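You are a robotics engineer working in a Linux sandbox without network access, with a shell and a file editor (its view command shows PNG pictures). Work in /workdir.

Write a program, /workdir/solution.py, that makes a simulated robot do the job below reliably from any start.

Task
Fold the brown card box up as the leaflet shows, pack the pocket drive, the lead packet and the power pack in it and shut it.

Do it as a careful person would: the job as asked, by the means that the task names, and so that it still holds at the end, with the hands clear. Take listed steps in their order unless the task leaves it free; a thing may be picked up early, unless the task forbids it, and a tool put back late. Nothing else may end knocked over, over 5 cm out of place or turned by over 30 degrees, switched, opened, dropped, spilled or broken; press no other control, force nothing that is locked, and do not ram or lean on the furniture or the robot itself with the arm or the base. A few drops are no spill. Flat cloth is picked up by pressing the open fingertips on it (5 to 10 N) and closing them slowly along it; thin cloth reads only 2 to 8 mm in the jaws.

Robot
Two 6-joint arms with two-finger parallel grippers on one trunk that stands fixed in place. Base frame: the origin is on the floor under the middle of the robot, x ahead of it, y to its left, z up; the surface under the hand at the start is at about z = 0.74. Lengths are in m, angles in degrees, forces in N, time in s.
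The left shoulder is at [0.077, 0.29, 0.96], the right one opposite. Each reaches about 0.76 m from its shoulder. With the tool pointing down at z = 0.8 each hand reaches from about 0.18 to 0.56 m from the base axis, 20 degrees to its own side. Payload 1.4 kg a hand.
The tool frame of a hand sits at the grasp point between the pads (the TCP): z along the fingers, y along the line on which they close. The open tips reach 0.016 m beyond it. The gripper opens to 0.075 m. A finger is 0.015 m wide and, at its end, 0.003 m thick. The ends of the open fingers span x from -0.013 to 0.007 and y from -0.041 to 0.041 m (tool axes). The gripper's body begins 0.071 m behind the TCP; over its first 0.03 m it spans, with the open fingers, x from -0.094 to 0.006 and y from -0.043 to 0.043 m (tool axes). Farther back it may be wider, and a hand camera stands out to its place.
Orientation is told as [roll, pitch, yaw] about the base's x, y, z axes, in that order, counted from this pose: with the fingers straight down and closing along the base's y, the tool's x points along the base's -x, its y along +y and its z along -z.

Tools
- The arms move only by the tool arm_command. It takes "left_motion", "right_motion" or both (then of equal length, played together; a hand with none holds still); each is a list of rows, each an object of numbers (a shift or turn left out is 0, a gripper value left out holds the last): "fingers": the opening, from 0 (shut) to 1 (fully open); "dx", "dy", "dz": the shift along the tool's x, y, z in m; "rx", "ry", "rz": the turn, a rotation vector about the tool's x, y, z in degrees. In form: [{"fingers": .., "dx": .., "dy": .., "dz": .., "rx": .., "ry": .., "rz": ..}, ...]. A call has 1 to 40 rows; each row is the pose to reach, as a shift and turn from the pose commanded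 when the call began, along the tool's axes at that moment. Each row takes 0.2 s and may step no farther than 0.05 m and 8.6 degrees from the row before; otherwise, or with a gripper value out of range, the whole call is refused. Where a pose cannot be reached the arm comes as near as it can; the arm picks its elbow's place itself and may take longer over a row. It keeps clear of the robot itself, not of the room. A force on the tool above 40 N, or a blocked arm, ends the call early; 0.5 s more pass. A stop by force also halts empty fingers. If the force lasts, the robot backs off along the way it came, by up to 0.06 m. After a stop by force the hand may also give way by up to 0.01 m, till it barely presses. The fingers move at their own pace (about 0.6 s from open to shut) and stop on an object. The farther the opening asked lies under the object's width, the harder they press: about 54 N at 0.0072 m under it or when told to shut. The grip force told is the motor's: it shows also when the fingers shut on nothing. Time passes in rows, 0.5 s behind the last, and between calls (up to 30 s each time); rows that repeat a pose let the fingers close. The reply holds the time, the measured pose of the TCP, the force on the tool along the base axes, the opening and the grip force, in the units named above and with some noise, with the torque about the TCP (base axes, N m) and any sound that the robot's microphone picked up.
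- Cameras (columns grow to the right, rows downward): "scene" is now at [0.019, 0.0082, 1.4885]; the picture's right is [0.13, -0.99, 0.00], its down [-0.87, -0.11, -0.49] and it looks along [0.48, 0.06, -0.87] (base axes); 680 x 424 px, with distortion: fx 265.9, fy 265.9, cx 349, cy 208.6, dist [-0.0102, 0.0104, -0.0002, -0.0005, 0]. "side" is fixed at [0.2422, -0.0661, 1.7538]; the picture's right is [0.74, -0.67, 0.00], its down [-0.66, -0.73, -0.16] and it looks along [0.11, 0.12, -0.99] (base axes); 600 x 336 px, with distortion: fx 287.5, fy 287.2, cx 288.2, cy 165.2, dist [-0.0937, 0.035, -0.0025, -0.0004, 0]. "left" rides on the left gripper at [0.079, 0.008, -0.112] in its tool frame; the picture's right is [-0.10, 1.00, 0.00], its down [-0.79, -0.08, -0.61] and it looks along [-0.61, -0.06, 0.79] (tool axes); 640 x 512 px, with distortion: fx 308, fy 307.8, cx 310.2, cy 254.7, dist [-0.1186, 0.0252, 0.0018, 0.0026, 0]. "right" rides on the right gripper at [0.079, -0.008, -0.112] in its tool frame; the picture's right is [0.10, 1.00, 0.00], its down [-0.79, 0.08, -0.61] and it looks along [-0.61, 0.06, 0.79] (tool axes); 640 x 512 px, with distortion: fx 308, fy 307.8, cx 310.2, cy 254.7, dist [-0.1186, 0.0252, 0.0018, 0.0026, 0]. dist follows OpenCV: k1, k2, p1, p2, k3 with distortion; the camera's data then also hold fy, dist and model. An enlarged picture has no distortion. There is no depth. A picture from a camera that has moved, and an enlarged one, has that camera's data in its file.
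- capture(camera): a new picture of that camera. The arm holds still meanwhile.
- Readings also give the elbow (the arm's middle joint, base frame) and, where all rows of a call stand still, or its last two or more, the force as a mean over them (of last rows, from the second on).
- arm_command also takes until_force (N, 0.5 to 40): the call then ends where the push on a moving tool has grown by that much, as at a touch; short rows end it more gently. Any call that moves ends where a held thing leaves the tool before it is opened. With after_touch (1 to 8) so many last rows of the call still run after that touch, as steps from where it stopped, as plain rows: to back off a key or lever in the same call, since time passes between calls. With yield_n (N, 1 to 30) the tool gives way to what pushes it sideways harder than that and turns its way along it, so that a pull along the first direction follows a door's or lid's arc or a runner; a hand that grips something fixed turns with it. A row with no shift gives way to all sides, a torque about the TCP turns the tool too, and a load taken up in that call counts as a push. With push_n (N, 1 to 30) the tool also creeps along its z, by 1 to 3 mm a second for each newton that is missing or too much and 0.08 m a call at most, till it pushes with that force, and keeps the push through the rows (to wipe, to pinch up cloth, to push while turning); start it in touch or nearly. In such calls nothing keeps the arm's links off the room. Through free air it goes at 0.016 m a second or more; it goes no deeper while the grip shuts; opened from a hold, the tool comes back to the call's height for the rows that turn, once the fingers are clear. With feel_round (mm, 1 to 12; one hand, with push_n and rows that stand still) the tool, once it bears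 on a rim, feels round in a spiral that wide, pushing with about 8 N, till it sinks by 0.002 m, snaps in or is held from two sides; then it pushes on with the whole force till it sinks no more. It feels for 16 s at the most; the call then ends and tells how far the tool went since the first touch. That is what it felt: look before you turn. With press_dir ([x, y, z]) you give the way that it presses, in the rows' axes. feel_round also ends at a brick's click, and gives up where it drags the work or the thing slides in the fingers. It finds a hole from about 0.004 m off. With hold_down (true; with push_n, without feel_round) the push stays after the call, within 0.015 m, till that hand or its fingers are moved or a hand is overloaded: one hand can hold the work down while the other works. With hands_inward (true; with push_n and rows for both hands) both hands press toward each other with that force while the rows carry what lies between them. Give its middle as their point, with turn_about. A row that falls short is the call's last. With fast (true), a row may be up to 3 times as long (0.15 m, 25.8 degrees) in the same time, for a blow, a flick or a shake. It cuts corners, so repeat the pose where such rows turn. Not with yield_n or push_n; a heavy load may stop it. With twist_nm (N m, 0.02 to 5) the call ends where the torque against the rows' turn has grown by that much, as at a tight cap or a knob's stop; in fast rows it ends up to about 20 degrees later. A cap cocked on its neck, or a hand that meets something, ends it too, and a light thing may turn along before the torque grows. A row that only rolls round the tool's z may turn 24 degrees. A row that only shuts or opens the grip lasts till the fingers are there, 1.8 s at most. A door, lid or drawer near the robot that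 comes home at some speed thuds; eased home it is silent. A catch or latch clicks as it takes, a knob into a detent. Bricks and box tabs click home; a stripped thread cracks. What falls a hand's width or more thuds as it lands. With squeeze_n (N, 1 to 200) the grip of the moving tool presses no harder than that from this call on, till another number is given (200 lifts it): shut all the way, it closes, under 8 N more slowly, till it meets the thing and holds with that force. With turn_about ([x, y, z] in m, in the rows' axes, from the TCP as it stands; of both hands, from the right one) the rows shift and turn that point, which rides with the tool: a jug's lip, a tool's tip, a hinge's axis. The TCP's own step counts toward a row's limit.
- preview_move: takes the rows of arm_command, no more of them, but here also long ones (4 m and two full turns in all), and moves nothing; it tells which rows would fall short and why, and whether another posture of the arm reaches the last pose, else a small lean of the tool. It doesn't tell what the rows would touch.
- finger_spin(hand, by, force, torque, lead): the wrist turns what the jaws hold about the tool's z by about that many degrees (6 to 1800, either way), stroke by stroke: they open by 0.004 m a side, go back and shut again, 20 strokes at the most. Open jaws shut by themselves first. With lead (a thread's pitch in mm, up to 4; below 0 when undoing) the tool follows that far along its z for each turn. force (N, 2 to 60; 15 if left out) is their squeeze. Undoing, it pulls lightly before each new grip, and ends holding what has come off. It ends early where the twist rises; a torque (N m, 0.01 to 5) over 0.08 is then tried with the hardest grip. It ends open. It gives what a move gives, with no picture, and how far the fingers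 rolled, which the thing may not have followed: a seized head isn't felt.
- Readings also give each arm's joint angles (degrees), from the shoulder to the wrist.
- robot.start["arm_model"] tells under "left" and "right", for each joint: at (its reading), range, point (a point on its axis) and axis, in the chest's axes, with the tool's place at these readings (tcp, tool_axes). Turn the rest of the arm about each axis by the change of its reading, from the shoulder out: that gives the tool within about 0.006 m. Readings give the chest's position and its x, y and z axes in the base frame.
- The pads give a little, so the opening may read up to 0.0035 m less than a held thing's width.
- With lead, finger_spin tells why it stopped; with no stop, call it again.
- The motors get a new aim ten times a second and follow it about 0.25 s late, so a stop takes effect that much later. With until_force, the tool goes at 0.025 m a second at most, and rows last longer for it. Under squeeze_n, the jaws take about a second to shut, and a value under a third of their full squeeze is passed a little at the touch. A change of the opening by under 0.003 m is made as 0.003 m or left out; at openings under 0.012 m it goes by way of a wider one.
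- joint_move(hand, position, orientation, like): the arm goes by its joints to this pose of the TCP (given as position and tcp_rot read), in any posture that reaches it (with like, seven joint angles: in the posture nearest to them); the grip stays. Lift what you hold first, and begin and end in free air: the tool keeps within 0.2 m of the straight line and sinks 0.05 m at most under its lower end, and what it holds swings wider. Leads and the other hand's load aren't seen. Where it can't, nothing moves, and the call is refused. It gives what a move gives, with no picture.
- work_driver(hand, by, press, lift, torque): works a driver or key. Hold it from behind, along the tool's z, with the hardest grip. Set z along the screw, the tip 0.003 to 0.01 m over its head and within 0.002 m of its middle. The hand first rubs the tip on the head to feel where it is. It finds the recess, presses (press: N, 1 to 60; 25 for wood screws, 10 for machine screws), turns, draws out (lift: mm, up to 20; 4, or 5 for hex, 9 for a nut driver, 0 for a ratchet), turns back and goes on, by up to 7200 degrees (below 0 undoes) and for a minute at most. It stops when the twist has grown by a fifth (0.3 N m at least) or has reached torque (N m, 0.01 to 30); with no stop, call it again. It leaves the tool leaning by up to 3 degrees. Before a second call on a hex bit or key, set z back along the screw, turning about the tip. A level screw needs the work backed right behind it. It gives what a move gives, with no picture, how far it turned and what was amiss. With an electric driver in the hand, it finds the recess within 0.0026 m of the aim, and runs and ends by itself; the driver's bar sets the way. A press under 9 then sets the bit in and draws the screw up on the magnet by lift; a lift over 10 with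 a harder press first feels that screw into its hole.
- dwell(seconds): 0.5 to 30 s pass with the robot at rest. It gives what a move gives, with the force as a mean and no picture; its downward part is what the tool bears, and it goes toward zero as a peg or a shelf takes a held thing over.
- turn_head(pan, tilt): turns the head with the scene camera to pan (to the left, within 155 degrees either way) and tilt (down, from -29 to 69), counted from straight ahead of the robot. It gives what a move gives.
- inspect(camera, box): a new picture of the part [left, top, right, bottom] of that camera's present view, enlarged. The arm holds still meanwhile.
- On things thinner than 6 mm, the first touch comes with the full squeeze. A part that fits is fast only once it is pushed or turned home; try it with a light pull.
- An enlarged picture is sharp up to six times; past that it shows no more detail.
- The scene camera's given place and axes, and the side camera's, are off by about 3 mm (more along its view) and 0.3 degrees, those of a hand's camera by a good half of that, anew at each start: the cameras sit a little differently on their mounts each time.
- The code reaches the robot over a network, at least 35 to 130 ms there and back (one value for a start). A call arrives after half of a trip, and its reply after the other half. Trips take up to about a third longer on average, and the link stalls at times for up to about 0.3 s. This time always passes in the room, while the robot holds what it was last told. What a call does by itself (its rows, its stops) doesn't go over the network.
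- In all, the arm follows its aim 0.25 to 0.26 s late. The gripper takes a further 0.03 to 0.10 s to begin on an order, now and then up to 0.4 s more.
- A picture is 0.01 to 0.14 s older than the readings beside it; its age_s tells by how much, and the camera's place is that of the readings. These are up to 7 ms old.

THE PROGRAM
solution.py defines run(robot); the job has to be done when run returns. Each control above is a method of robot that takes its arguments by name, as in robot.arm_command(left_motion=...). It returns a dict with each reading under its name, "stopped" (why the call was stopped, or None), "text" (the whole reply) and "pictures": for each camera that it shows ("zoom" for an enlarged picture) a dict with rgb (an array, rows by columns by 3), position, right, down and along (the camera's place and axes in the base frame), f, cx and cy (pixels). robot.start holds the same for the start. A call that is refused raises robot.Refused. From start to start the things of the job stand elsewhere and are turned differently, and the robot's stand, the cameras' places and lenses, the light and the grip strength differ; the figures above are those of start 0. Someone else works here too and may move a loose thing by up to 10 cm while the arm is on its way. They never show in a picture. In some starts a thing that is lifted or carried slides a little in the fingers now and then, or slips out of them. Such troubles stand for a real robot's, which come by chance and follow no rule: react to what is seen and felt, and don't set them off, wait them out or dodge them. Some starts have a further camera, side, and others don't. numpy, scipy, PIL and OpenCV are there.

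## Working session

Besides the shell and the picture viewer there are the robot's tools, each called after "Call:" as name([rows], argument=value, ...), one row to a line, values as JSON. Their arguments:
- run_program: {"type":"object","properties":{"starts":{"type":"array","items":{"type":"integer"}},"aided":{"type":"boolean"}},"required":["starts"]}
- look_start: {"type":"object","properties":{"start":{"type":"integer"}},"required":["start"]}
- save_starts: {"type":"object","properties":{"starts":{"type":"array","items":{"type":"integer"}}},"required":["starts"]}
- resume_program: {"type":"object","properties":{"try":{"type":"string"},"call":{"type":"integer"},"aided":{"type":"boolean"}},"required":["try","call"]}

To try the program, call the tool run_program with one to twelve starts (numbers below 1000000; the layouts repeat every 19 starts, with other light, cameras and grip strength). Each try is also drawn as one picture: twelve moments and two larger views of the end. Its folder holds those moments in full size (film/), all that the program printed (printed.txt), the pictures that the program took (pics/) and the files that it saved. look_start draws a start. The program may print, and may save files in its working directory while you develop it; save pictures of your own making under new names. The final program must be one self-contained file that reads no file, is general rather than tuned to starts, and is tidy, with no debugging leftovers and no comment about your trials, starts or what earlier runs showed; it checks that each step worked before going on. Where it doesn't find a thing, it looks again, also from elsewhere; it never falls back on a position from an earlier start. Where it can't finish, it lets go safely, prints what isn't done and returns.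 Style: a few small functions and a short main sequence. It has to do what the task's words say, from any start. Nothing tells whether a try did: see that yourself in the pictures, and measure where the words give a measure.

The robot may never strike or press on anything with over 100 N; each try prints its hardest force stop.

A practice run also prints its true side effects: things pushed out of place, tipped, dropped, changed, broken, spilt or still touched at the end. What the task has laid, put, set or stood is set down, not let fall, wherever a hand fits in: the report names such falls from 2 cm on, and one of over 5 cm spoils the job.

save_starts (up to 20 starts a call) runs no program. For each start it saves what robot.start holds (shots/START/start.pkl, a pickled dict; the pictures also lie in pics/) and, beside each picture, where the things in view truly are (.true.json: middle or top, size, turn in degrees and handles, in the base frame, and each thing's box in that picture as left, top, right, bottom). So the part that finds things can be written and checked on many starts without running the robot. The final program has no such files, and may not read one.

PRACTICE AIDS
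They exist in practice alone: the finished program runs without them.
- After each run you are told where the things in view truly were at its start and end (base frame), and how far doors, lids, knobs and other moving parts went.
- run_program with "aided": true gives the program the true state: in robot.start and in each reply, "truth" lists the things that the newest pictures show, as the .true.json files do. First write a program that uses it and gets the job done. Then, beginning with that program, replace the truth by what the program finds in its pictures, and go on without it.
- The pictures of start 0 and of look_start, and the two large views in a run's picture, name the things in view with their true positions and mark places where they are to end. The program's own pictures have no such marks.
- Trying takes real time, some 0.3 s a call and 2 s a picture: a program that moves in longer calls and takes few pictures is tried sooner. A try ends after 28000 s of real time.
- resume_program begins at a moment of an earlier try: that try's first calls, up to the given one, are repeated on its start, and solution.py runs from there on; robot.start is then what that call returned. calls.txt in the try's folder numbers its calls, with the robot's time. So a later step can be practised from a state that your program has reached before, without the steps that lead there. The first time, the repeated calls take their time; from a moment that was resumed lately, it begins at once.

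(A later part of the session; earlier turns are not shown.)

```bash
cd /workdir && cat dev/src/30_rig.py dev/src/50_skills.py
```

```text
def given_camera(picture):
    axes = np.transpose([picture['right'], picture['down'], picture['along']])
    return pose(Rotation.from_matrix(axes).as_matrix(), picture['position'])


class Rig:
    """The robot, moved along lists of joint positions, and what is known of the table."""

    def __init__(self, robot):
        self.robot, self.reading = robot, robot.start
        chest = np.array(robot.start['chest position'])
        self.lenses = robot.start['pictures']
        self.head = given_camera(self.lenses['scene'])
        self.arms = {hand: Arm(robot.start['arm_model'][hand], chest,
                               inv(self.read_tool(hand)) @ given_camera(self.lenses[hand])) for hand in HANDS}
        self.aim = {hand: self.joints(hand) for hand in HANDS}
        self.opening = {hand: robot.start[f'{hand}_width'] for hand in HANDS}
        self.queue = {hand: [] for hand in HANDS}
        self.place, self.angles, self.things = None, {}, {}
        self.fixtures = [(pose(place=(0.5, 0, TABLE - 0.5)), np.array([1, 1, 0.5])),
                         (pose(place=(0, 0, 0.835)), np.array([0.17, 0.4, 0.025]))]
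        self.clicks = 0

    def read_tool(self, hand):
        rotation = Rotation.from_euler('xyz', self.reading[f'{hand}_tcp_rot'], degrees=True).as_matrix()
        return pose(rotation @ DOWN, self.reading[f'{hand}_position'])

    def joints(self, hand):
        return self.arms[hand].inverse(self.read_tool(hand))[0]

    def tool(self, hand):
        return self.arms[hand].true_pose(self.joints(hand))

    def note(self, reply):
        self.clicks += 'click' in reply['text']
        return reply

    def wait(self, seconds):
        self.reading = self.note(self.robot.dwell(seconds=seconds))

    def jump(self, hand, joints):
        """Go through free air to these joints; the robot's own aim is then known exactly."""
        tool = self.arms[hand].forward(joints)[0]
        angles = Rotation.from_matrix(tool[:3, :3] @ DOWN).as_euler('xyz', degrees=True)
        self.reading = self.note(self.robot.joint_move(hand=hand, position=tool[:3, 3].tolist(), orientation=angles.tolist()))
        self.aim[hand] = joints

    def add(self, hand, tools, step=0.01, opening=None, force=None, point=TIP):
        """Queue rows of `step` through true poses, each with an opening and a force at `point`."""
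        arm, rows, tools = self.arms[hand], self.queue[hand], np.reshape(tools, (-1, 4, 4))
        joints, width = rows[-1] if rows else (self.aim[hand], self.opening[hand])
        widths = np.broadcast_to(width if opening is None else opening, len(tools))
        forces = np.broadcast_to(0 * Z if force is None else force, (len(tools), 3))
        for tool, goal_width, push in zip(tools, widths, forces):
            goal, count, excess = arm.joints_for(tool, push, point), 0, 2
            while excess > 1:
                count = max(count + 1, int(np.ceil(count * excess)))
                between = [arm.forward(q)[0] for q in np.linspace(joints, goal, count + 1)]
                moves = np.array([mismatch(a, b) for a, b in zip(between[1:], between)])
                excess = max(np.linalg.norm(moves[:, :3], axis=1).max() / step,
                             np.degrees(np.linalg.norm(moves[:, 3:], axis=1).max()) / min(8.3, step * 600))
            rows += zip(np.linspace(joints, goal, count + 1)[1:], np.linspace(width, goal_width, count + 1)[1:])
            joints, width = goal, goal_width

    def stay(self, hand, count, opening=None):
        joints, width = self.queue[hand][-1] if self.queue[hand] else (self.aim[hand], self.opening[hand])
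        self.queue[hand] += [(joints, width if opening is None else opening)] * count

    def align(self):
        """Let the hand with fewer rows queued wait for the other."""
        for hand in HANDS:
            self.stay(hand, len(self.queue[OTHER[hand]]) - len(self.queue[hand]))

    def play(self, **options):
        """Carry out the queued rows of both hands together."""
        movers = [hand for hand in HANDS if self.queue[hand]]
        self.align()
        queue, self.queue = self.queue, {hand: [] for hand in HANDS}
        for first in range(0, len(queue['left']), 40):
            for hand in movers:
                start = inv(self.arms[hand].forward(self.aim[hand])[0])
                rows = options[f'{hand}_motion'] = []
                for self.aim[hand], self.opening[hand] in queue[hand][first:first + 40]:
                    move = mismatch(start @ self.arms[hand].forward(self.aim[hand])[0], np.eye(4))
                    values = [*move[:3], *np.degrees(move[3:]), min(self.opening[hand] / MAX_OPENING, 1)]
                    rows.append(dict(zip(('dx', 'dy', 'dz', 'rx', 'ry', 'rz', 'fingers'), map(float, values))))
            self.reading = self.note(self.robot.arm_command(**options))
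            if self.reading['stopped'] or any(key.startswith(('left hand', 'right hand')) for key in self.reading):
                self.aim.update({hand: self.joints(hand) for hand in movers})
                raise Setback(f"a hand was stopped: {self.reading['stopped'] or 'out of reach'}")

    def bound_for(self, hand):
        """The true poses that a hand's queued rows lead through."""
        return np.array([self.tool(hand)] + [self.arms[hand].true_pose(joints) for joints, _ in self.queue[hand]])


# ---------------------------------------------------------------- planning

def orientations(most=65):
    """A grid of tool rotations that point downward, and for each the direction up to the wrist."""
    leans = [(a, b, 0) for a in range(-70, 71, 10) for b in range(-70, 71, 10) if np.hypot(a, b) <= most]
    tilts = Rotation.from_rotvec(leans, degrees=True).as_matrix()
    grid = (tilts[:, None] @ turn(Z, np.arange(-160.0, 161, 20)) @ DOWN).reshape(-1, 3, 3)
    return grid, -grid[:, :, 2]


def degrees_between(a, b):
    return np.degrees(np.arccos(np.clip(unit(a) @ unit(b), -1, 1)))


def crowding(rig, balls, angles, touch=(), others=None):
    """How far the balls reach into their margin round the obstacles: 0 is clear, 1 is touching."""
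    centres, radii = balls[..., :3], balls[..., 3]
    margin = np.r_[np.clip(0.002 - (hand_balls(0)[:, 2] - TIP[2]) * 0.16, 0, 0.02), [0.025] * 6]
    blocks = dict(enumerate(rig.fixtures), **rig.things)
    if rig.place is not None:
        blocks.update({name: panel_block(name, frame) for name, frame in panel_frames(rig.place, angles).items()})
    worst = np.zeros(radii.shape)
    for name, block in blocks.items():
        depth = 1 - (block_distance(centres, block) - radii) / margin
        if name in touch:
            depth[..., :FINGER_BALLS] = 0
        elif name in (0, 'floor') or name in PANELS and abs(block[0][2, 3] - TABLE) < CARD:
            depth[..., :FINGER_BALLS] -= 0.003 / margin[:FINGER_BALLS]
        worst = np.maximum(worst, depth)
    if others is not None:
        squares = (centres ** 2).sum(-1)[..., None] + (others[:, :3] ** 2).sum(-1) - 2 * centres @ others[:, :3].T
        gaps = (np.sqrt(np.abs(squares)) - others[:, 3]).min(-1) - radii
        worst = np.maximum(worst, 1 - gaps / 0.03)
    return worst.max(-1)


def choose(rig, hand, paths, taste, opening, states=None, touch=(), others=None):
    """The best of some paths (candidates x steps of poses), by taste, joint slack and clearance."""
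    arm = rig.arms[hand]
    joints, slack, _ = arm.inverse(paths)
    slack = np.where(np.abs(np.diff(joints, axis=1)).max((1, 2), initial=0) < 1.5, slack.min(1), -1)
    cost = np.where(slack > 4, taste + 3 * np.maximum(14 - slack, 0), np.inf)
    order = np.argsort(cost)[:np.isfinite(cost).sum()]
    best, least = None, np.inf
    for first in range(0, len(order), 24):
        batch = order[first:first + 24]
        if cost[batch[0]] >= least:
            break
        balls = arm.balls(paths[batch], opening)[1]
        crowd = np.max([crowding(rig, balls[:, k], states[k] if states else rig.angles, touch, others)
                        for k in range(paths.shape[1])], 0)
        total = np.where(crowd < 1, cost[batch] + 80 * crowd ** 2, np.inf)
        if total.min() < least:
            best, least = batch[total.argmin()], total.min()
    if best is None:
        raise Setback(f'the {hand} hand has no clear way')
    return best, least


def swept(rig, hand, path, opening):
    """A thinned set of balls over all that an arm passes through on a path."""
    balls = rig.arms[hand].balls(np.reshape(path, (-1, 4, 4)), opening)[1].reshape(-1, 4)
    return balls[np.unique(np.round(balls / (0.012, 0.012, 0.012, 0.01)), axis=0, return_index=True)[1]]


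def standing(rig, hand):
    return swept(rig, hand, rig.tool(hand), rig.opening[hand])


def travel(rig, hand, goal, opening=None, touch=()):
    """Queue the clearest of a few routes through free air, after the other hand's rows if need be."""
    arm, start, other = rig.arms[hand], rig.bound_for(hand)[-1], OTHER[hand]
    width, ahead = max(rig.opening[hand], opening or 0), rig.bound_for(other)
    ahead = ahead[min(len(rig.queue[hand]), len(ahead) - 1):]
    routes = []
    for wait, rise, drop in itertools.product((0, 1) if len(ahead) > 1 else (1,), (0, 0.06, 0.13), (0, 0.06, 0.13)):
        stops = [shifted(start, Z * rise), shifted(goal, Z * drop), goal]
        joints, slack, _ = arm.inverse(np.array([start] + stops))
        if slack[1:3].min() < min(2, slack[0] - 1e-6) and rise + drop:
            continue
        way = np.concatenate([np.linspace(a, b, n + 2)[1:-1] for a, b, n in zip(joints, joints[1:], (1, 9, 1))])
        balls = arm.balls(np.array([arm.forward(q)[0] for q in way]), width)[1]
        others = swept(rig, other, ahead[-1] if wait else ahead[::-2], MAX_OPENING)
        crowd = crowding(rig, balls, rig.angles, touch, others).max()
        routes.append((crowd + rise + drop + 0.1 * wait, len(routes), wait, stops[0 if rise else 1:3 if drop else 2]))
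        if crowd < 0.05:
            break
    *_, wait, stops = min(routes)
    if wait:
        rig.align()
    rig.add(hand, stops, 0.045, opening)


# ---------------------------------------------------------------- handling the card

ABOVE = 0.07
FLEX = 0.0002  # m per N that the fingertips give way unseen by the joints


def rest_pose(hand):
    return pose(turn(Z, -SIGN[hand] * 62) @ turn(Y, -33) @ DOWN, (0.3, SIGN[hand] * 0.28, 1.03))


def park(rig, *hands):
    for hand in hands:
        travel(rig, hand, rest_pose(hand))
    rig.play()


def finger_point(opening, side):
    """The end of one finger's pad, in the tool frame."""
    return TIP + Y * side * opening / 2


def set_on(tools, height, opening=0.0):
    """The poses moved up or down until the fingers' lowest point is at that height."""
    finger = hand_balls(opening)[:FINGER_BALLS]
    lowest = (carry(tools, finger[:, :3])[..., 2] - finger[:, 3]).min(-1)
    return pose(place=np.multiply.outer(height - lowest, Z)) @ tools


def raised(tools, height=ABOVE):
    return shifted(tools, Z * height)


def plan_hold(rig, hand, panel, spots, others, angles=None):
    """A pose in which the shut fingers press a panel down at one of the spots, clear of `others`."""
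    angles = rig.angles if angles is None else angles
    grid, up = orientations(45)
    frame = panel_frames(rig.place, angles)[panel]
    tools = np.concatenate([set_on(pose(grid, carry(frame, (*spot, 0)), TIP), TABLE + CARD) for spot in spots])
    taste = np.concatenate([0.5 * degrees_between(up, Z) + 8 * i for i in range(len(spots))])
    paths = np.stack([raised(tools), tools], 1)
    best, cost = choose(rig, hand, paths, taste, 0, [angles] * 2, (panel,), others)
    return tools[best], cost


def press(rig, hand, tool, force=22, point=TIP):
    rig.add(hand, raised(tool, 0.008), 0.02)
    rig.add(hand, [raised(tool, 0.001), tool], 0.004, force=[0 * Z, -force * Z], point=point)


def with_hold(rig, hand, path, opening, work, panel='floor', spots=((0, 0),), angles=None):
    """Do `work` with one hand, which starts at path[0], while the other presses a panel down."""
    holder = OTHER[hand]
    spots = [(x, y + SIGN[holder] * shift) for x, y in spots for shift in (0, 0.025, 0.05)]
    hold = plan_hold(rig, holder, panel, spots, swept(rig, hand, path, opening), angles)[0]
    travel(rig, holder, raised(hold), 0)
    press(rig, holder, hold)
    rig.stay(hand, len(rig.queue[holder]) - 20)
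    travel(rig, hand, path[0], opening)
    rig.play()
    work()
    rig.align()
    rig.add(holder, hold, 0.01)
    rig.add(holder, raised(hold), 0.025)
    park(rig, hand, holder)


def plan_pry(rig, hand, panel, crease, spots, normal, angle):
    """The path on which one pad leans on a flat panel's edge and lifts it by friction."""
    opening, outward = 0.04, rig.place[:3, :3] @ unit((*normal, 0))
    along = np.cross(outward, Z)
    states = [{**rig.angles, crease: a} for a in [0] * 3 + list(np.linspace(0, angle, 7))]
    frames = np.array([panel_frames(rig.place, state)[panel] for state in states])
    paths, taste, points = [], [], []
    for (rank, spot), side, lean, tilt in itertools.product(enumerate(spots), (1, -1), (15, 8), range(-45, 46, 5)):
        rotation = turn(along, -lean) @ turn(outward, tilt) @ np.array([side * np.cross(outward, -Z), side * outward, -Z]).T
        corner = 0.005 * np.sign(-rotation[2, 0]) * min(abs(tilt) / 10, 1)
        point = finger_point(opening, side) + X * corner
        edge = carry(frames, (*spot, 0.0))
        edge[:3] += np.outer((0.007, 0.007, 0.005), outward) + np.outer((ABOVE, 0.007, 0), Z)
        paths.append(np.concatenate([pose(rotation, edge, point), [pose(rotation, edge[-1] + outward * 0.025, point)]]))
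        taste.append(0.6 * abs(tilt) + 2 * (15 - lean) + 5 * rank)
        points.append(point)
    paths = np.array(paths)
    near = [name for name, (parent, *_) in PANELS.items() if name == panel or name == crease or parent == crease]
    best, cost = choose(rig, hand, paths, np.array(taste), opening, states + [rig.angles], near)
    return cost, paths[best], points[best], frames[:, :3, :3] @ unit((*normal, 0)), frames[:, :3, 2]


def pry(rig, hand, panel, crease, spots, normal, angle, push=7.0, lift=1.5):
    _, path, point, outward, upward = plan_pry(rig, hand, panel, crease, spots, normal, angle)
    path = np.concatenate([path, [raised(path[-1], 0.04)]])

    def work():
        rig.add(hand, path[1], 0.02)
        rig.add(hand, path[[2, 3, 3]], 0.008, point=point,
                force=[-3 * Z, -3 * outward[3] - 4 * Z, -push * outward[3] - 4 * Z])
        rig.stay(hand, 2)
        share = np.minimum(np.linspace(0, 2.5, 7)[1:], 1)[:, None]
        rig.add(hand, path[4:10], 0.006, point=point, force=-push * outward[4:] + lift * share * upward[4:])
        rig.stay(hand, 2)
        rig.play()
        rig.add(hand, path[10:], 0.02)

    with_hold(rig, hand, path, 0.04, work)


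def plan_fold(rig, hand, panel, spots, states, prefer, touch=(), others=None):
    """The path on which the shut fingers get under a panel and push it through the states."""
    grid, up = orientations()
    frames = [panel_frames(rig.place, state)[panel] for state in states]
    finger = hand_balls(0)[:FINGER_BALLS]
    low, high = PANELS[panel][3].min(0), PANELS[panel][3].max(0)

    def overlap(tools, frame):
        local = carry(inv(frame) @ tools, finger[:, :3])
        under = ((local[..., :2] > low - finger[:, 3:]) & (local[..., :2] < high + finger[:, 3:])).all(-1)
        return np.where(under, local[..., 2] + finger[:, 3], -0.01).max(-1)

    paths, taste = [], []
    for rank, spot in enumerate(spots):
        steps, gaps = [], []
        for frame in frames:
            tools = pose(grid, carry(frame, (*spot, 0.0)), TIP)
            gaps.append(overlap(tools, frame))
            tools = pose(place=-np.outer(gaps[-1] + (0 if steps else 0.005), frame[:3, 2])) @ tools
            grounded = set_on(tools, TABLE + 0.0015)
            steps.append(np.where((grounded[:, 2, 3] > tools[:, 2, 3])[:, None, None], grounded, tools))
        back = (up + 0.3 * frames[0][:3, :3] @ np.cross(Z, PANELS[panel][2])) * (1, 1, 0)
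        outside = pose(place=0.03 * unit(back + 1e-9)) @ steps[0]
        paths.append(np.stack([raised(outside), outside] + steps, 1))
        taste.append(0.5 * degrees_between(up, rig.place[:3, :3] @ prefer) + 1500 * np.mean(gaps, 0)
                     + 4000 * np.maximum(overlap(steps[0], frames[0]), 0) + 5 * rank
                     + np.where(overlap(outside, frames[0]) > -0.004, np.inf, 0))
    paths = np.concatenate(paths)
    best, cost = choose(rig, hand, paths, np.concatenate(taste), 0, states[:1] * 2 + states, (panel, *touch), others)
    return cost, paths[best], np.array([frame[:3, 2] for frame in frames])


def push_along(rig, hand, path, directions, forces, point=TIP, stride=3):
    """Follow a path against about these forces, learning from the lag how hard to push."""
    arm, extra, last = rig.arms[hand], 0, len(path) - 1
    for k in list(range(len(path))) + [last]:
        tool, direction, force = path[k], directions[k], max(forces[k] + extra, 0)
        rig.add(hand, shifted(tool, direction * force * FLEX), 0.008, force=direction * force, point=point)
        if (last - k) % stride == 0:
            rig.play()
            lag = (carry(tool, point) - carry(rig.tool(hand), point)) @ direction + force * FLEX
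            give = ((arm.levers(rig.joints(hand), point) @ direction) ** 2 / STIFFNESS).sum()
            limit = 1 + 0.4 * forces[k]
            extra = np.clip(extra + 0.8 * lag / give, -limit, limit)
            TRACE('push', k, lag * 1e3, force)


def TRACE(*a):
    pass


def bending(rig, crease, angle, step=15):
    """States from a crease's present angle on to the given one."""
    now = rig.angles.get(crease, 0)
    return [{**rig.angles, crease: a} for a in np.linspace(now, angle, int(abs(angle - now) / step) + 2)]


def fold(rig, hand, panel, spots, states, prefer, force, dwell=4, touch=(), **holding):
    """Push a panel through the states, at last with that force, and let the crease set."""
    _, path, normals = plan_fold(rig, hand, panel, spots, states, prefer, touch)

    def work():
        rig.add(hand, path[1], 0.02)
        rig.add(hand, path[2], 0.008)
        push_along(rig, hand, path[3:], normals[1:], force * np.linspace(0.4, 1, len(normals) - 1))
        rig.wait(dwell)
        rig.add(hand, shifted(path[-1], -0.015 * normals[-1]), 0.008)
        rig.add(hand, raised(shifted(path[-1], -0.02 * normals[-1])), 0.015)

    with_hold(rig, hand, np.concatenate([path, [raised(path[-1])]]), 0, work, **holding)


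def plan_side(rig, hand, ear, angle):
    """The path on which the fingers pinch an upright ear and swing its side wall up by it."""
    side, s = f'{hand} side', SIGN[hand]
    states = [{**state, ear: 90} for state in bending(rig, side, angle, 12)]
    spot = (np.sign(PANELS[ear][1][0]) * 0.1036, s * 0.123, CARD / 2)
    spots = np.array([carry(panel_frames(rig.place, state)[ear], spot) for state in states])
    swing = np.array([state[side] - states[0][side] for state in states])
    paths, taste = [], []
    for yaw, first, share, pitch in itertools.product((90, -90), range(-10, 41, 10), (0.2, 0.4, 0.6), range(-20, 21, 5)):
        rotations = rig.place[:3, :3] @ turn(X * s, share * swing - first) @ turn(Y, pitch) @ turn(Z, yaw) @ DOWN
        tools = pose(rotations, spots, (0, 0, 0.007))
        paths.append(np.concatenate([[raised(tools[0])], tools, [raised(tools[-1])]]))
        taste.append(2.5 * abs(pitch) + 30 * (0.6 - share))
    paths = np.array(paths)
    best, cost = choose(rig, hand, paths, np.array(taste), 0.03, states[:1] + states + states[-1:], (ear,))
    hinge = carry(rig.place, PANELS[side][1])
    return cost, paths[best], unit(np.cross(rig.place[:3, 0] * s, spots - hinge))


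def raise_side(rig, hand, ear, angle, dwell):
    _, path, directions = plan_side(rig, hand, ear, angle)

    def work():
        rig.add(hand, path[1], 0.015)
        rig.stay(hand, 4, 0)
        rig.play(squeeze_n=10)
        push_along(rig, hand, path[2:-1], directions[1:], np.linspace(5, 3 + angle / 15, len(path) - 3),
                   (0, 0, 0.007))
        rig.wait(dwell)
        rig.add(hand, path[-2:-5:-1], 0.008)
        rig.stay(hand, 3, 0.03)
        rig.add(hand, raised(path[-4]), 0.02)
        rig.play(squeeze_n=200)

    with_hold(rig, hand, path, 0.03, work)


# ---------------------------------------------------------------- handling the things

def plan_carry(rig, hand, name, goals, lift):
    """Tool poses to take a thing up and to set it down at one of the goals, and the opening."""
    frame, half = rig.things[name]
    paths, taste, openings = [], [], []
    for yaw, pitch in itertools.product(range(0, 360, 90), range(-50, 51, 5)):
        width = 2 * half[0 if yaw % 180 else 1]
        if width < MAX_OPENING - 0.012:
            grasp = set_on(frame @ pose(turn(Z, yaw) @ turn(Y, pitch) @ DOWN, point=(0, 0, 0.008)), TABLE + 0.005)
            for (rank, goal), half_turn in itertools.product(enumerate(goals), (0, 180)):
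                drop = goal @ pose(turn(Z, half_turn)) @ inv(frame) @ grasp
                paths.append([raised(grasp), grasp, raised(grasp, lift), raised(drop, lift), drop, raised(drop)])
                swing = np.degrees(np.linalg.norm(mismatch(drop, grasp)[3:]))
                taste.append(0.8 * abs(pitch) + 0.1 * swing + 3 * rank)
                openings.append(width)
    paths, plans = np.array(paths), []
    for width in set(openings):
        try:
            best, cost = choose(rig, hand, paths, np.where(np.array(openings) == width, taste, np.inf),
                                width + 0.008, touch=(name,))
            plans.append((cost, width, paths[best]))
        except Setback:
            pass
    if not plans:
        raise Setback(f'the {hand} hand cannot take the {name}')
    return min(plans, key=lambda plan: plan[0])


def move_thing(rig, hand, name, goals, lift):
    _, width, path = plan_carry(rig, hand, name, goals, lift)
    travel(rig, hand, path[0], min(width + 0.025, MAX_OPENING))
    rig.add(hand, path[1], 0.015)
    rig.stay(hand, 5, 0)
    rig.play(squeeze_n=12)
    rig.add(hand, path[2:5], 0.015)
    rig.stay(hand, 2)
    rig.stay(hand, 3, width + 0.008)
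    rig.add(hand, path[5], 0.02)
    rig.play()
    park(rig, hand)
```

```bash
cd /workdir && cat dev/src/40_vision.py dev/aid.py dev/mock.py solution.py
```

```text
# ---------------------------------------------------------------- seeing

def project(lens, camera, points):
    local = (points - camera[:3, 3]) @ camera[:3, :3]
    return local[..., :2] / np.maximum(local[..., 2:], 0.01) * lens['f'] + (lens['cx'], lens['cy'])


class View:
    """A picture as brightness, redness and yellowness beyond the mat's; blank behind the arms."""

    def __init__(self, picture, camera, balls):
        self.lens, self.camera = picture, camera
        logs = np.log(cv2.GaussianBlur(picture['rgb'].astype(np.float32), (0, 0), 0.9) + 6)
        self.colour = logs @ np.float32([[1 / 3, 1, 0], [1 / 3, -1, 1], [1 / 3, 0, -1]])
        green = (self.colour[..., 2] - self.colour[..., 1] > 0.17) & (self.colour[..., 1] < 0) & (self.colour[..., 0] > 4)
        self.colour -= np.median(self.colour[green], 0) if green.mean() > 0.02 else np.float32((4.8, -0.18, 0.06))
        depths = (balls[:, :3] - camera[:3, 3]) @ camera[:3, 2]
        for ball, depth in zip(balls, depths):
            if depth > 2.5 * ball[3] + 0.02:
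                centre = self.pixels(ball[:3]).astype(int).tolist()
                cv2.circle(self.colour, centre, int((ball[3] + 0.003) / depth * picture['f']), [np.nan] * 3, -1)

    def pixels(self, points):
        return project(self.lens, self.camera, points)

    def sample(self, pixels):
        return cv2.remap(self.colour, pixels.astype(np.float32), None, cv2.INTER_LINEAR, borderValue=[np.nan] * 3)


def take_view(rig, camera, points):
    """A picture of the part of a camera's field that holds these points."""
    frame = rig.head if camera == 'scene' else rig.arms[camera].camera(rig.joints(camera))
    lens = rig.lenses[camera]
    pixels, size = project(lens, frame, points), np.array(lens['rgb'].shape[1::-1])
    half = size * min((np.ptp(pixels, axis=0) / size).max() * 0.55, 0.5)
    middle = np.clip((pixels.min(0) + pixels.max(0)) / 2, half, size - half)
    reply = rig.robot.inspect(camera=camera, box=np.r_[middle - half, middle + half].astype(int).tolist())
    balls = np.concatenate([rig.arms[hand].balls(rig.tool(hand), rig.opening[hand])[1] for hand in HANDS])
    return View(reply['pictures']['zoom'], frame, balls)


def outline_samples(step=0.005):
    """Points along each panel's outline, with the panel's number and the outward direction."""
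    samples = []
    for number, (*_, outline) in enumerate(PANELS.values()):
        sense = np.sign(cv2.contourArea(outline.astype(np.float32), True))
        for a, b in zip(outline, np.roll(outline, -1, 0)):
            count = int(np.linalg.norm(b - a) / step)
            outward = unit(((b - a)[1], (a - b)[0], 0)) * sense
            samples += [(number, (*(a + (b - a) * (k + 0.5) / count), CARD / 2), outward) for k in range(count)]
    return [np.array(column) for column in zip(*samples)]


OWNER, OUTLINE, OUTWARD = outline_samples()


def outline_points(frames, local=OUTLINE):
    frames = np.array(list(frames.values()))[OWNER]
    return np.einsum('nij,nj->ni', frames[:, :3, :3], local) + frames[:, :3, 3]


def visible_edges(view, frames, blockers):
    """Which outline samples show as edges, where on the card they lie, their pixels and normals."""
    axes = np.array(list(frames.values()))[OWNER, :3, :3]
    points, outward = outline_points(frames), np.einsum('nij,nj->ni', axes, OUTWARD)
    sight = view.camera[:3, 3] - points
    face = np.sign((sight * axes[:, :, 2]).sum(1)) * ((sight * outward).sum(1) < 0)
    local = OUTLINE + np.outer(face, Z * CARD / 2)
    blocks = [panel_block(name, frame) for name, frame in frames.items()] + list(blockers)
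    into, halves = inv(np.array([block[0] for block in blocks])), np.array([block[1] for block in blocks])[:, None]
    covered = (np.abs(carry(into, points + outward * 0.0035)) < halves).all(-1)
    start = carry(into, points + unit(sight) * 0.005)
    ray = carry(into, view.camera[:3, 3])[:, None] - start + 1e-12
    a, b = (halves - start) / ray, (-halves - start) / ray
    covered |= np.maximum(np.minimum(a, b).max(-1), 0) < np.minimum(np.maximum(a, b).min(-1), 1)
    covered[OWNER, np.arange(len(OWNER))] = False
    points = outline_points(frames, local)
    pixels = view.pixels(points)
    along = view.pixels(points + np.cross(axes[:, :, 2], outward) * 0.001) - pixels
    normals = unit(along[:, ::-1] * (1, -1) + 1e-9)
    normals *= np.sign((normals * (view.pixels(points + outward * 0.001) - pixels)).sum(1))[:, None]
    return ~covered.any(0), local, pixels, normals


def like_card(colour):
    return ramp(np.abs(colour[..., 1] - 0.38), 0.17, 0.11) * ramp(colour[..., 2], 0.04, 0.12)


def edge_strength(view, pixels, normals, reach):
    """For each whole offset along the normals, how much the picture looks like an edge of card."""
    offsets = np.arange(-reach - 3, reach + 4)
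    colours = view.sample(pixels[:, None] + normals[:, None] * offsets[:, None])
    step = np.linalg.norm((colours[:, 2:-4] - colours[:, 4:-2]) * (0.6, 2, 1), axis=-1)
    return like_card(colours[:, :-6]) * step / (step + 0.12)


def fit_edges(views, scene, spread, reaches, blockers=()):
    """Fit the values that `scene` turns into panel frames; also give the share of edges found."""
    values = np.zeros(len(spread))
    for reach in reaches:
        frames, matches, expected = scene(values), [], 0
        for view in views:
            shown, local, pixels, normals = visible_edges(view, frames, blockers)
            strength = edge_strength(view, pixels, normals, reach)
            shown &= np.isfinite(strength[:, reach])
            strength = np.nan_to_num(strength)
            best = (strength * (1 - 0.3 * np.linspace(-1, 1, 2 * reach + 1) ** 2))[:, 1:-1].argmax(1) + 1
            before, peak, after = np.take_along_axis(strength, best[:, None] + [-1, 0, 1], 1).T
            offset = best - reach + np.clip((before - after) / (2 * (before + after - 2 * peak) - 1e-6), -1, 1)
            found = shown & (peak > 0.35)
            matches.append((view, found, local, (pixels + normals * offset[:, None])[found], normals[found]))
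            expected += shown.sum()

        def residual(values):
            frames = scene(values)
            return np.concatenate([((view.pixels(outline_points(frames, local)[found]) - goal) * normals).sum(1)
                                   for view, found, local, goal, normals in matches])

        misfit, scale = residual(values), reach / 3
        slope = np.array([residual(values + step) - misfit for step in np.diag(spread) * 1e-3]).T * 1e3
        change = np.zeros(len(spread))
        for _ in range(5):
            weight = 0.1 / (scale ** 2 + (misfit + slope @ change) ** 2)
            change = -np.linalg.solve(slope.T @ (slope * weight[:, None]) + np.eye(len(spread)),
                                      slope.T @ (weight * misfit) + values / spread)
        values = values + change * spread
    return values, (np.abs(misfit + slope @ change) < 2).sum() / max(expected, 1)


def edge_score(views, frames, blockers, reach=2):
    """How well the pictures bear out the edges of these panel frames."""
    score = 0
    for view in views:
        shown, _, pixels, normals = visible_edges(view, frames, blockers)
        score += np.nansum(edge_strength(view, pixels, normals, reach).max(1)[shown] - 0.4)
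    return score


def block_corners(blocks):
    signs = np.array(list(itertools.product((1, -1), repeat=3)))
    return np.array([carry(frame, signs * half) for frame, half in blocks])


def card_corners(place, angles):
    return block_corners([panel_block(name, frame) for name, frame in panel_frames(place, angles).items()])


def locate(view, parts, near, reach, turns, step):
    """The level pose around `near` at which each part's silhouette stands out most in its likeness."""
    size = int((max(np.linalg.norm(corners, axis=-1).max() for _, corners in parts) * 1.2 + 0.03) / step)
    count, eye, results = int(reach / step), view.camera[:3, 3], []
    axis = np.arange(-size - count, size + count + 1) * step
    ground = np.stack(np.meshgrid(axis + near[0, 3], axis + near[1, 3], [TABLE]), -1)[:, :, 0]
    colours = view.sample(view.pixels(ground))
    pictures = [np.nan_to_num(likeness(colours)).astype(np.float32) for likeness, _ in parts]
    for angle in turns:
        fit = 1
        for picture, (_, corners) in zip(pictures, parts):
            points = carry(near @ pose(turn(Z, angle)), corners)
            shadows = eye + (points - eye) * (TABLE - eye[2]) / (points[..., 2:] - eye[2])
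            mask = np.zeros((2 * size + 1,) * 2, np.float32)
            for shadow in np.round(((shadows - near[:3, 3])[..., :2] / step + size) * 8).astype(np.int32):
                cv2.fillConvexPoly(mask, cv2.convexHull(shadow), 1.0, shift=3)
            ring = cv2.dilate(mask, np.ones((2 * round(0.006 / step) + 1,) * 2)) - mask
            fit = fit * np.maximum(cv2.matchTemplate(picture, mask / mask.sum() - ring / ring.sum(), cv2.TM_CCORR), 0)
        _, score, _, (column, row) = cv2.minMaxLoc(fit)
        results.append((score, (column - count) * step, (row - count) * step, angle))
    score, x, y, angle = max(results)
    return shifted(near @ pose(turn(Z, angle)), (x, y, 0)), score


def ramp(value, none, full):
    return np.clip((value - none) / (full - none), 0, 1)


def like_orange(colour):
    return ramp(colour[..., 1], 0.45, 0.6) * ramp(colour[..., 2], 0.2, 0.35)


def like_blue(colour):
    return ramp(colour[..., 1], -0.15, -0.4) * ramp(colour[..., 2], -0.2, -0.45)


def like_plain(colour):
    return ramp(np.hypot(colour[..., 1] - 0.15, colour[..., 2] + 0.08), 0.2, 0.1)


def like_white(colour):
    return like_plain(colour) * ramp(colour[..., 0], -0.7, 0.4)


def like_black(colour):
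    return np.maximum(like_plain(colour) * 0.4, ramp(colour[..., 0], -0.2, -1.4)) * (1 - like_orange(colour))


def slab(low, high, width, bottom, top):
    return np.array([list(itertools.product((low, high), (-width / 2, width / 2), (bottom, top)))]) / 1000


# Each thing's size, the score from which it counts as seen, and the parts that it is known by.
THINGS = {
    'pocket drive': ((0.098, 0.054, 0.017), 0.05, [(like_orange, slab(-48, 48, 53, 2, 16)),
                                                   (like_plain, slab(-40, 40, 42, 17, 17))]),
    'lead packet': ((0.1, 0.042, 0.022), 0.05, [(like_white, slab(-28, 50, 42, 0, 22)),
                                                (like_blue, slab(-50, -28, 42, 22, 22))]),
    'power pack': ((0.06, 0.042, 0.026), 0.05, [(like_black, slab(-30, 30, 42, 0, 26)),
                                                (like_white, slab(-21, 21, 24, 26, 26))])}


def square(frame, half, height=0.0):
    return frame[:3, 3] + np.array(list(itertools.product((-half, half), (-half, half), (0, height))))


def spot_thing(view, name, near, reach):
    """A thing's pose on its base and its score, searched around a pose."""
    for reach, turns, step in ((reach, range(0, 360, 8), 0.003), (0.012, range(-8, 9, 2), 0.001)):
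        near, score = locate(view, THINGS[name][2], near, reach, turns, step)
    return near, score


def find_blank(rig):
    """Find the flat blank and, by it, how the head's camera truly sits."""
    ahead = flat_pose(0.42, 0, 0)
    view = take_view(rig, 'scene', square(ahead, 0.33))
    rough = locate(view, [(like_card, card_corners(np.eye(4), {}))], ahead, 0.2, range(-42, 43, 3), 0.003)[0]
    view = take_view(rig, 'scene', card_corners(rough, {}).reshape(-1, 3))
    values, share = fit_edges([view], lambda values: panel_frames(rough @ twist(values), {}),
                              [0.02, 0.02, 0.006, 0.006, 0.006, 0.1], (16, 10, 6, 4, 3), rig.fixtures[1:])
    if share < 0.6:
        raise Setback('the flat box is not in view')
    seen = rough @ twist(values)
    rig.place = flat_pose(seen[0, 3], seen[1, 3], yaw_of(seen))
    rig.head = rig.place @ inv(seen) @ rig.head
    behind = card_corners(rig.place, {})[..., 0].max() + 0.025
    rig.fixtures.append((pose(place=(behind + 0.5, 0, 1)), np.array([0.5, 1, 1])))
    return share


def sighting(rig, hand, search):
    """The joints and the true pose of a hand's camera, measured on the flat blank."""
    view = take_view(rig, hand, card_corners(rig.place, {}).reshape(-1, 3))

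    def scene(values):
        return panel_frames(view.camera @ twist(values) @ inv(view.camera) @ rig.place, {})

    starts = [np.radians((0, 0, 0, a, b, 0)) for a, b in itertools.product(np.arange(-search, search + 1), repeat=2)]
    first = max(starts, key=lambda values: edge_score([view], scene(values), (), 5))
    values, share = fit_edges([view], lambda values: scene(values + first), [0.012] * 3 + [0.05] * 3,
                              (24, 16, 12, 8, 6, 4, 3, 3), rig.fixtures[1:2])
    return (rig.joints(hand), view.camera @ inv(twist(values + first))), share


def survey_poses(rig, hand, count=7):
    """Widely different tool poses from which a hand's camera sees the blank."""
    arm = rig.arms[hand]
    tools = pose(orientations(45)[0], carry(rig.place, (0.03, 0.03 * SIGN[hand], 0)), carry(arm.mount, (0, -0.09, 0.3)))
    slack, balls = arm.balls(tools, MAX_OPENING)
    tools = tools[(slack > 10) & ((tools @ arm.mount)[:, 2, 2] < -0.4)
                  & (crowding(rig, balls, {}, others=standing(rig, OTHER[hand])) <= 0)]
    joints = arm.inverse(tools)[0] * (2, 2, 2, 1, 1, 0.6)
    picks = [np.linalg.norm(joints - joints.mean(0), axis=1).argmin()]
    while len(picks) < count:
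        picks.append(np.linalg.norm(joints[:, None] - joints[picks], axis=-1).min(1).argmax())
    return tools[picks[:1] + sorted(picks[1:], key=lambda k: SIGN[hand] * joints[k, 5])]


def calibrate(rig, hand):
    """Learn where a hand truly is for its readings, by looking at the blank from several poses."""
    samples = []
    for tool in survey_poses(rig, hand):
        travel(rig, hand, tool)
        rig.play()
        sample, share = sighting(rig, hand, 3 if samples else 8)
        TRACE('sight', share, mismatch(sample[1], rig.arms[hand].camera(sample[0])) * 1e3)
        if share > 0.6:
            samples.append(sample)
            misfits = rig.arms[hand].calibrate(samples)
    TRACE('misfits', misfits * 1e3, rig.arms[hand].errors * 1e3)
    travel(rig, hand, rest_pose(hand))
    if len(samples) < 4:
        raise Setback(f'the {hand} hand does not see the box')


def observe(rig, *creases):
    """Measure where the box is and how far its creases are bent; the named ones may be anywhere."""
    names = list(PANELS)[1:]
    corners = card_corners(rig.place, rig.angles).reshape(-1, 3)
    points = np.concatenate([corners + 0.03 * sense for sense in (1, -1)] + [square(rig.place, 0.1, 0.07)])
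    views = [take_view(rig, camera, points) for camera in ('scene',) + HANDS]
    blockers = rig.fixtures[1:2] + list(rig.things.values())

    def changed(values):
        return (rig.place @ flat_pose(*values[:3], 0),
                {name: rig.angles.get(name, 0) + change for name, change in zip(names, values[3:])})

    def refine(bend, reaches):
        values, share = fit_edges(views, lambda values: panel_frames(*changed(values)),
                                  [0.01, 0.01, 3] + [bend] * len(names), reaches, blockers)
        rig.place, rig.angles = changed(values)
        return share

    refine(0.5, (16, 10, 6))
    for crease in creases:
        rig.angles[crease] = max(range(0, 121, 3), key=lambda angle: edge_score(
            views, panel_frames(rig.place, {**rig.angles, crease: angle}), blockers))
    share = refine(6, (8, 5, 4, 3))
    TRACE('observe', rig, share)
    return share


def find_things(rig, names):
    view = take_view(rig, 'scene', square(rig.place @ pose(place=0.08 * X), 0.34))
    for name in names:
        size, least, _ = THINGS[name]
        frame, score = spot_thing(view, name, rig.place @ pose(place=0.08 * X), 0.36)
        TRACE('thing', name, score, frame[:2, 3] * 1e3, yaw_of(frame))
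        if score < least:
            raise Setback(f'the {name} is not in view')
        rig.things[name] = shifted(frame, Z * size[2] / 2), np.array(size) / 2
"""practice only: truth and printing"""
import pickle, sys, time
import sol
from sol import *
np.set_printoptions(precision=1,suppress=True,linewidth=200)
ITEMS={'pocket drive':(0.098,0.054,0.017),'lead packet':(0.1,0.042,0.022),'power pack':(0.06,0.042,0.026)}
SH=lambda n:''.join(w[0] for w in n.split()) if ' ' in n else n
def truth(r):
    B=None;ang={};things={};z=None
    for t in r.get('truth') or []:
        n=t['name'].replace('brown card box ','').replace('lid wing','wing').replace('lid flap','flap')
        if n=='brown card box': B=flat_pose(*t['centre'][:2],t['yaw']+90); z=(t['centre'][2],t['tilt'])
        elif 'now' in t: ang[n]=t['now']
        elif n in ITEMS: things[n]=(pose(turn(Z,t['yaw']),t['centre']),np.array(ITEMS[n])/2)
    return B,ang,things,z
def fmt(x):
    if isinstance(x,(float,np.floating)): return f'{x:.2f}' if abs(x)<2 else f'{x:.1f}'
    return str(x)
def trace(*a):
    if a[0]=='observe':
        rig=a[1]; B,ang,_,z=truth(rig.reading); t=f'{rig.n} SEEN {a[2]:.2f} '+angles_text(rig.angles)+f' at {rig.place[:2,3]*1e3} {yaw_of(rig.place):.1f}'
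        bad={k:v for k,v in ang.items() if abs(v-rig.angles.get(k,0))>3}
        if bad: t+=' TRUE '+' '.join(f'{SH(k)}={v:.0f}' for k,v in bad.items())
        print(t); save(rig)
    else: print(*map(fmt,a))
def angles_text(ang): return ' '.join(f'{SH(k)}={v:.0f}' for k,v in sorted(ang.items()) if abs(v)>2.5)
def say(rig,tag,r=None):
    B,ang,_,z=truth(r or rig.reading); t=f'{rig.n} {tag}: TRUE '+angles_text(ang)
    if B is not None and rig.place is not None:
        D=inv(rig.place)@B; t+=f' box {D[:2,3]*1e3} {yaw_of(D):.0f}'+(f' {z}' if z[1] or z[0]>0.7425 else '')
    print(t)
def save(rig):
    pickle.dump({k:v for k,v in rig.__dict__.items() if k not in('robot','note','reading')},open(f'state_{rig.n}.pkl','wb'))
def begin(robot,state=None,keep=False):
    if state:
        rig=Rig.__new__(Rig); rig.__dict__.update(pickle.load(open(state,'rb'))); rig.robot=robot; rig.queue={h:[] for h in HANDS}; rig.reading=robot.start if 'left_position' in robot.start else robot.dwell(seconds=0.5); rig.n+='left_position' not in robot.start
    else:
        rig=Rig(robot); rig.n=0
    def note(r):
        Rig.note(rig,r); rig.n+=1
        for l in r['text'].split('\n'):
            if any(w in l for w in('sound','click','thud','heard')): print('   ',rig.n,l[:200])
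        return r
    rig.note=note; sol.TRACE=trace
    if True:
        plain=sol.take_view
        def kept(rig,camera,points):
            v=plain(rig,camera,points); rig.n+=1
            if not keep: return v
            balls=np.concatenate([rig.arms[h].balls(rig.tool(h),rig.opening[h])[1] for h in HANDS])
            lens=dict(v.lens); lens['rgb']=cv2.imencode('.png',lens['rgb'])[1]
            pickle.dump(dict(name=camera,lens=lens,camera=v.camera,balls=balls,place=rig.place,angles=dict(rig.angles),things=dict(rig.things),truth=rig.reading.get('truth')),open(f'view_{rig.n:04d}.pkl','wb'))
            return v
        sol.take_view=kept
    return rig
def load_view(path):
    d=pickle.load(open(path,'rb')); d['lens']['rgb']=cv2.imdecode(d['lens']['rgb'],1)
    return View(d['lens'],d['camera'],d['balls']),d
def overlay(view,place,angles,blocks=(),scale=1):
    im=view.lens['rgb'][:,:,::-1].copy(); im[np.isnan(view.colour[...,0]),0]=160
    im=cv2.resize(im,None,fx=scale,fy=scale,interpolation=cv2.INTER_CUBIC)
    shown,_,px,nn=visible_edges(view,panel_frames(place,angles),blocks)
    good=np.nan_to_num(edge_strength(view,px,nn,2)).max(1)>0.35
    for p,g in zip(px[shown],good[shown]): cv2.circle(im,tuple(((p+.5)*scale).astype(int).tolist()),1,(0,255,255) if g else (0,0,255),-1)
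    for c in block_corners(blocks): cv2.polylines(im,[cv2.convexHull((view.pixels(c)*scale).astype(np.int32))],True,(255,0,255),1)
    return im
"""offline planning checks"""
import sys; sys.path.insert(0,'/workdir/dev')
from aid import *
import json
def layout(s):
    st=pickle.load(open(f'/workdir/shots/{s}/start.pkl','rb')); t=json.load(open(f'/workdir/shots/{s}/pics/000_scene.true.json')); t=t if isinstance(t,list) else t['things']
    rig=Rig(type('R',(),{'start':st})); rig.place,_,rig.things,_=truth({'truth':t})
    behind=card_corners(rig.place,{})[...,0].max()+0.025
    rig.fixtures.append((pose(place=(behind+0.5,0,1)),np.array([0.5,1,1])))
    return rig
def attempt(f,*a,**k):
    try: return f'{f(*a,**k)[0]:4.0f}'
    except Setback: return '   -'
def blame(rig,hand,path,opening,states,touch=()):
    """worst obstacle at each step of a path"""
    slack,balls=rig.arms[hand].balls(path,opening); out=[]
    margin=np.r_[np.clip(0.002-(hand_balls(0)[:,2]-TIP[2])*0.16,0,0.02),[0.025]*6]
    for k in range(len(path)):
        blocks=dict(enumerate(rig.fixtures),**rig.things); blocks.update({n:panel_block(n,f) for n,f in panel_frames(rig.place,states[min(k,len(states)-1)]).items()}); w=(-9,)
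        for n,b in blocks.items():
            d=1-(block_distance(balls[k,:,:3],b)-balls[k,:,3])/margin
            if n in touch: d[:FINGER_BALLS]=0
            elif n in (0,'floor') or n in PANELS and abs(b[0][2,3]-TABLE)<CARD: d[:FINGER_BALLS]-=0.003/margin[:FINGER_BALLS]
            if d.max()>w[0]: w=(d.max(),SH(str(n)),d.argmax()-FINGER_BALLS)
        out.append(f'{w[0]:.1f}:{w[1]}#{w[2]}' if w[0]>0 else '.')
    return f'slack {slack.min():.0f} '+' '.join(out)
def describe(rig,tool):
    L=inv(rig.place)@tool
    return f'up {np.round(-L[:3,2]*100)} cam {np.round(L[:3,0]*100)} tip {np.round(carry(L,TIP)*1e3)}'
class Fake:
    """a robot that goes exactly where it is told; counts time"""
    def __init__(s,start):
        s.start=start; s.t=0; s.T={h:pose(Rotation.from_euler('xyz',start[f'{h}_tcp_rot'],degrees=True).as_matrix()@DOWN,start[f'{h}_position']) for h in HANDS}; s.w={h:.075 for h in HANDS}; s.log=[]
    def reply(s):
        r={'text':'','stopped':None,'t':s.t}
        for h in HANDS: r[f'{h}_position']=s.T[h][:3,3]; r[f'{h}_tcp_rot']=Rotation.from_matrix(s.T[h][:3,:3]@DOWN).as_euler('xyz',degrees=True); r[f'{h}_width']=s.w[h]; r[f'{h}_contact_force']=[0,0,0]
        return r
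    def dwell(s,seconds): s.t+=seconds+.6; return s.reply()
    def joint_move(s,hand,position,orientation,**k):
        s.T[hand]=pose(Rotation.from_euler('xyz',orientation,degrees=True).as_matrix()@DOWN,position); s.t+=1; return s.reply()
    def arm_command(s,**k):
        ns=set()
        for h in HANDS:
            rows=k.get(f'{h}_motion')
            if rows is None: continue
            ns.add(len(rows)); P=np.eye(4)
            for r in rows:
                Q=twist([r['dx'],r['dy'],r['dz'],*np.radians([r['rx'],r['ry'],r['rz']])]); m=mismatch(Q,P); P=Q
                assert np.linalg.norm(m[:3])<=.05 and np.degrees(np.linalg.norm(m[3:]))<=8.6 and 0<=r['fingers']<=1,m
            s.T[h]=s.T[h]@P; s.w[h]=rows[-1]['fingers']*.075
        assert len(ns)==1 and 0<min(ns)<=40,ns
        s.t+=.2*min(ns)+.6; return s.reply()
def faked(s):
    rig=layout(s); rig.robot=Fake(rig.robot.start)
    for h in HANDS: rig.jump(h,rig.arms[h].joints_for(rest_pose(h)))
    return rig
import sys; sys.path.insert(0,'/workdir/dev')
from aid import *
def run(robot):
    t0=time.time()
    rig=begin(robot,'/workdir/runs/021_start0/state_40.pkl',keep=True)
    sol.TRACE=lambda *a: a[0]=='push' and (a[1]<4 or print('   push',*map(fmt,a[1:]),end=';')) or a[0]=='push' or trace(*a)
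    pry(rig,'left','inner wall','front wall',[(u,0.092) for u in(-0.157,-0.147,-0.137)],(0,1),38,9,2.5); observe(rig,'front wall')
    for h in HANDS:
        s=SIGN[h]; ear=f'{h} back ear'; other=f'{h} front ear'
        pry(rig,h,ear,ear,[(0.111,0.1328*s)],(0.46,0.89*s),65); observe(rig,ear)
        if rig.angles[ear]<10: return
        fold(rig,h,ear,[(0.11,0.12*s)],bending(rig,ear,160,20),unit((0.5,0.3*s,1)),2); observe(rig,ear)
        raise_side(rig,h,ear,60,0.5); observe(rig,f'{h} side')
        fold(rig,h,other,[(-0.114,0.12*s)],bending(rig,other,160,20),unit((-0.5,0.3*s,1)),2); observe(rig,other)
    for h in HANDS:
        raise_side(rig,h,f'{h} back ear',92,6); observe(rig,f'{h} side')
    print('real',time.time()-t0)
```

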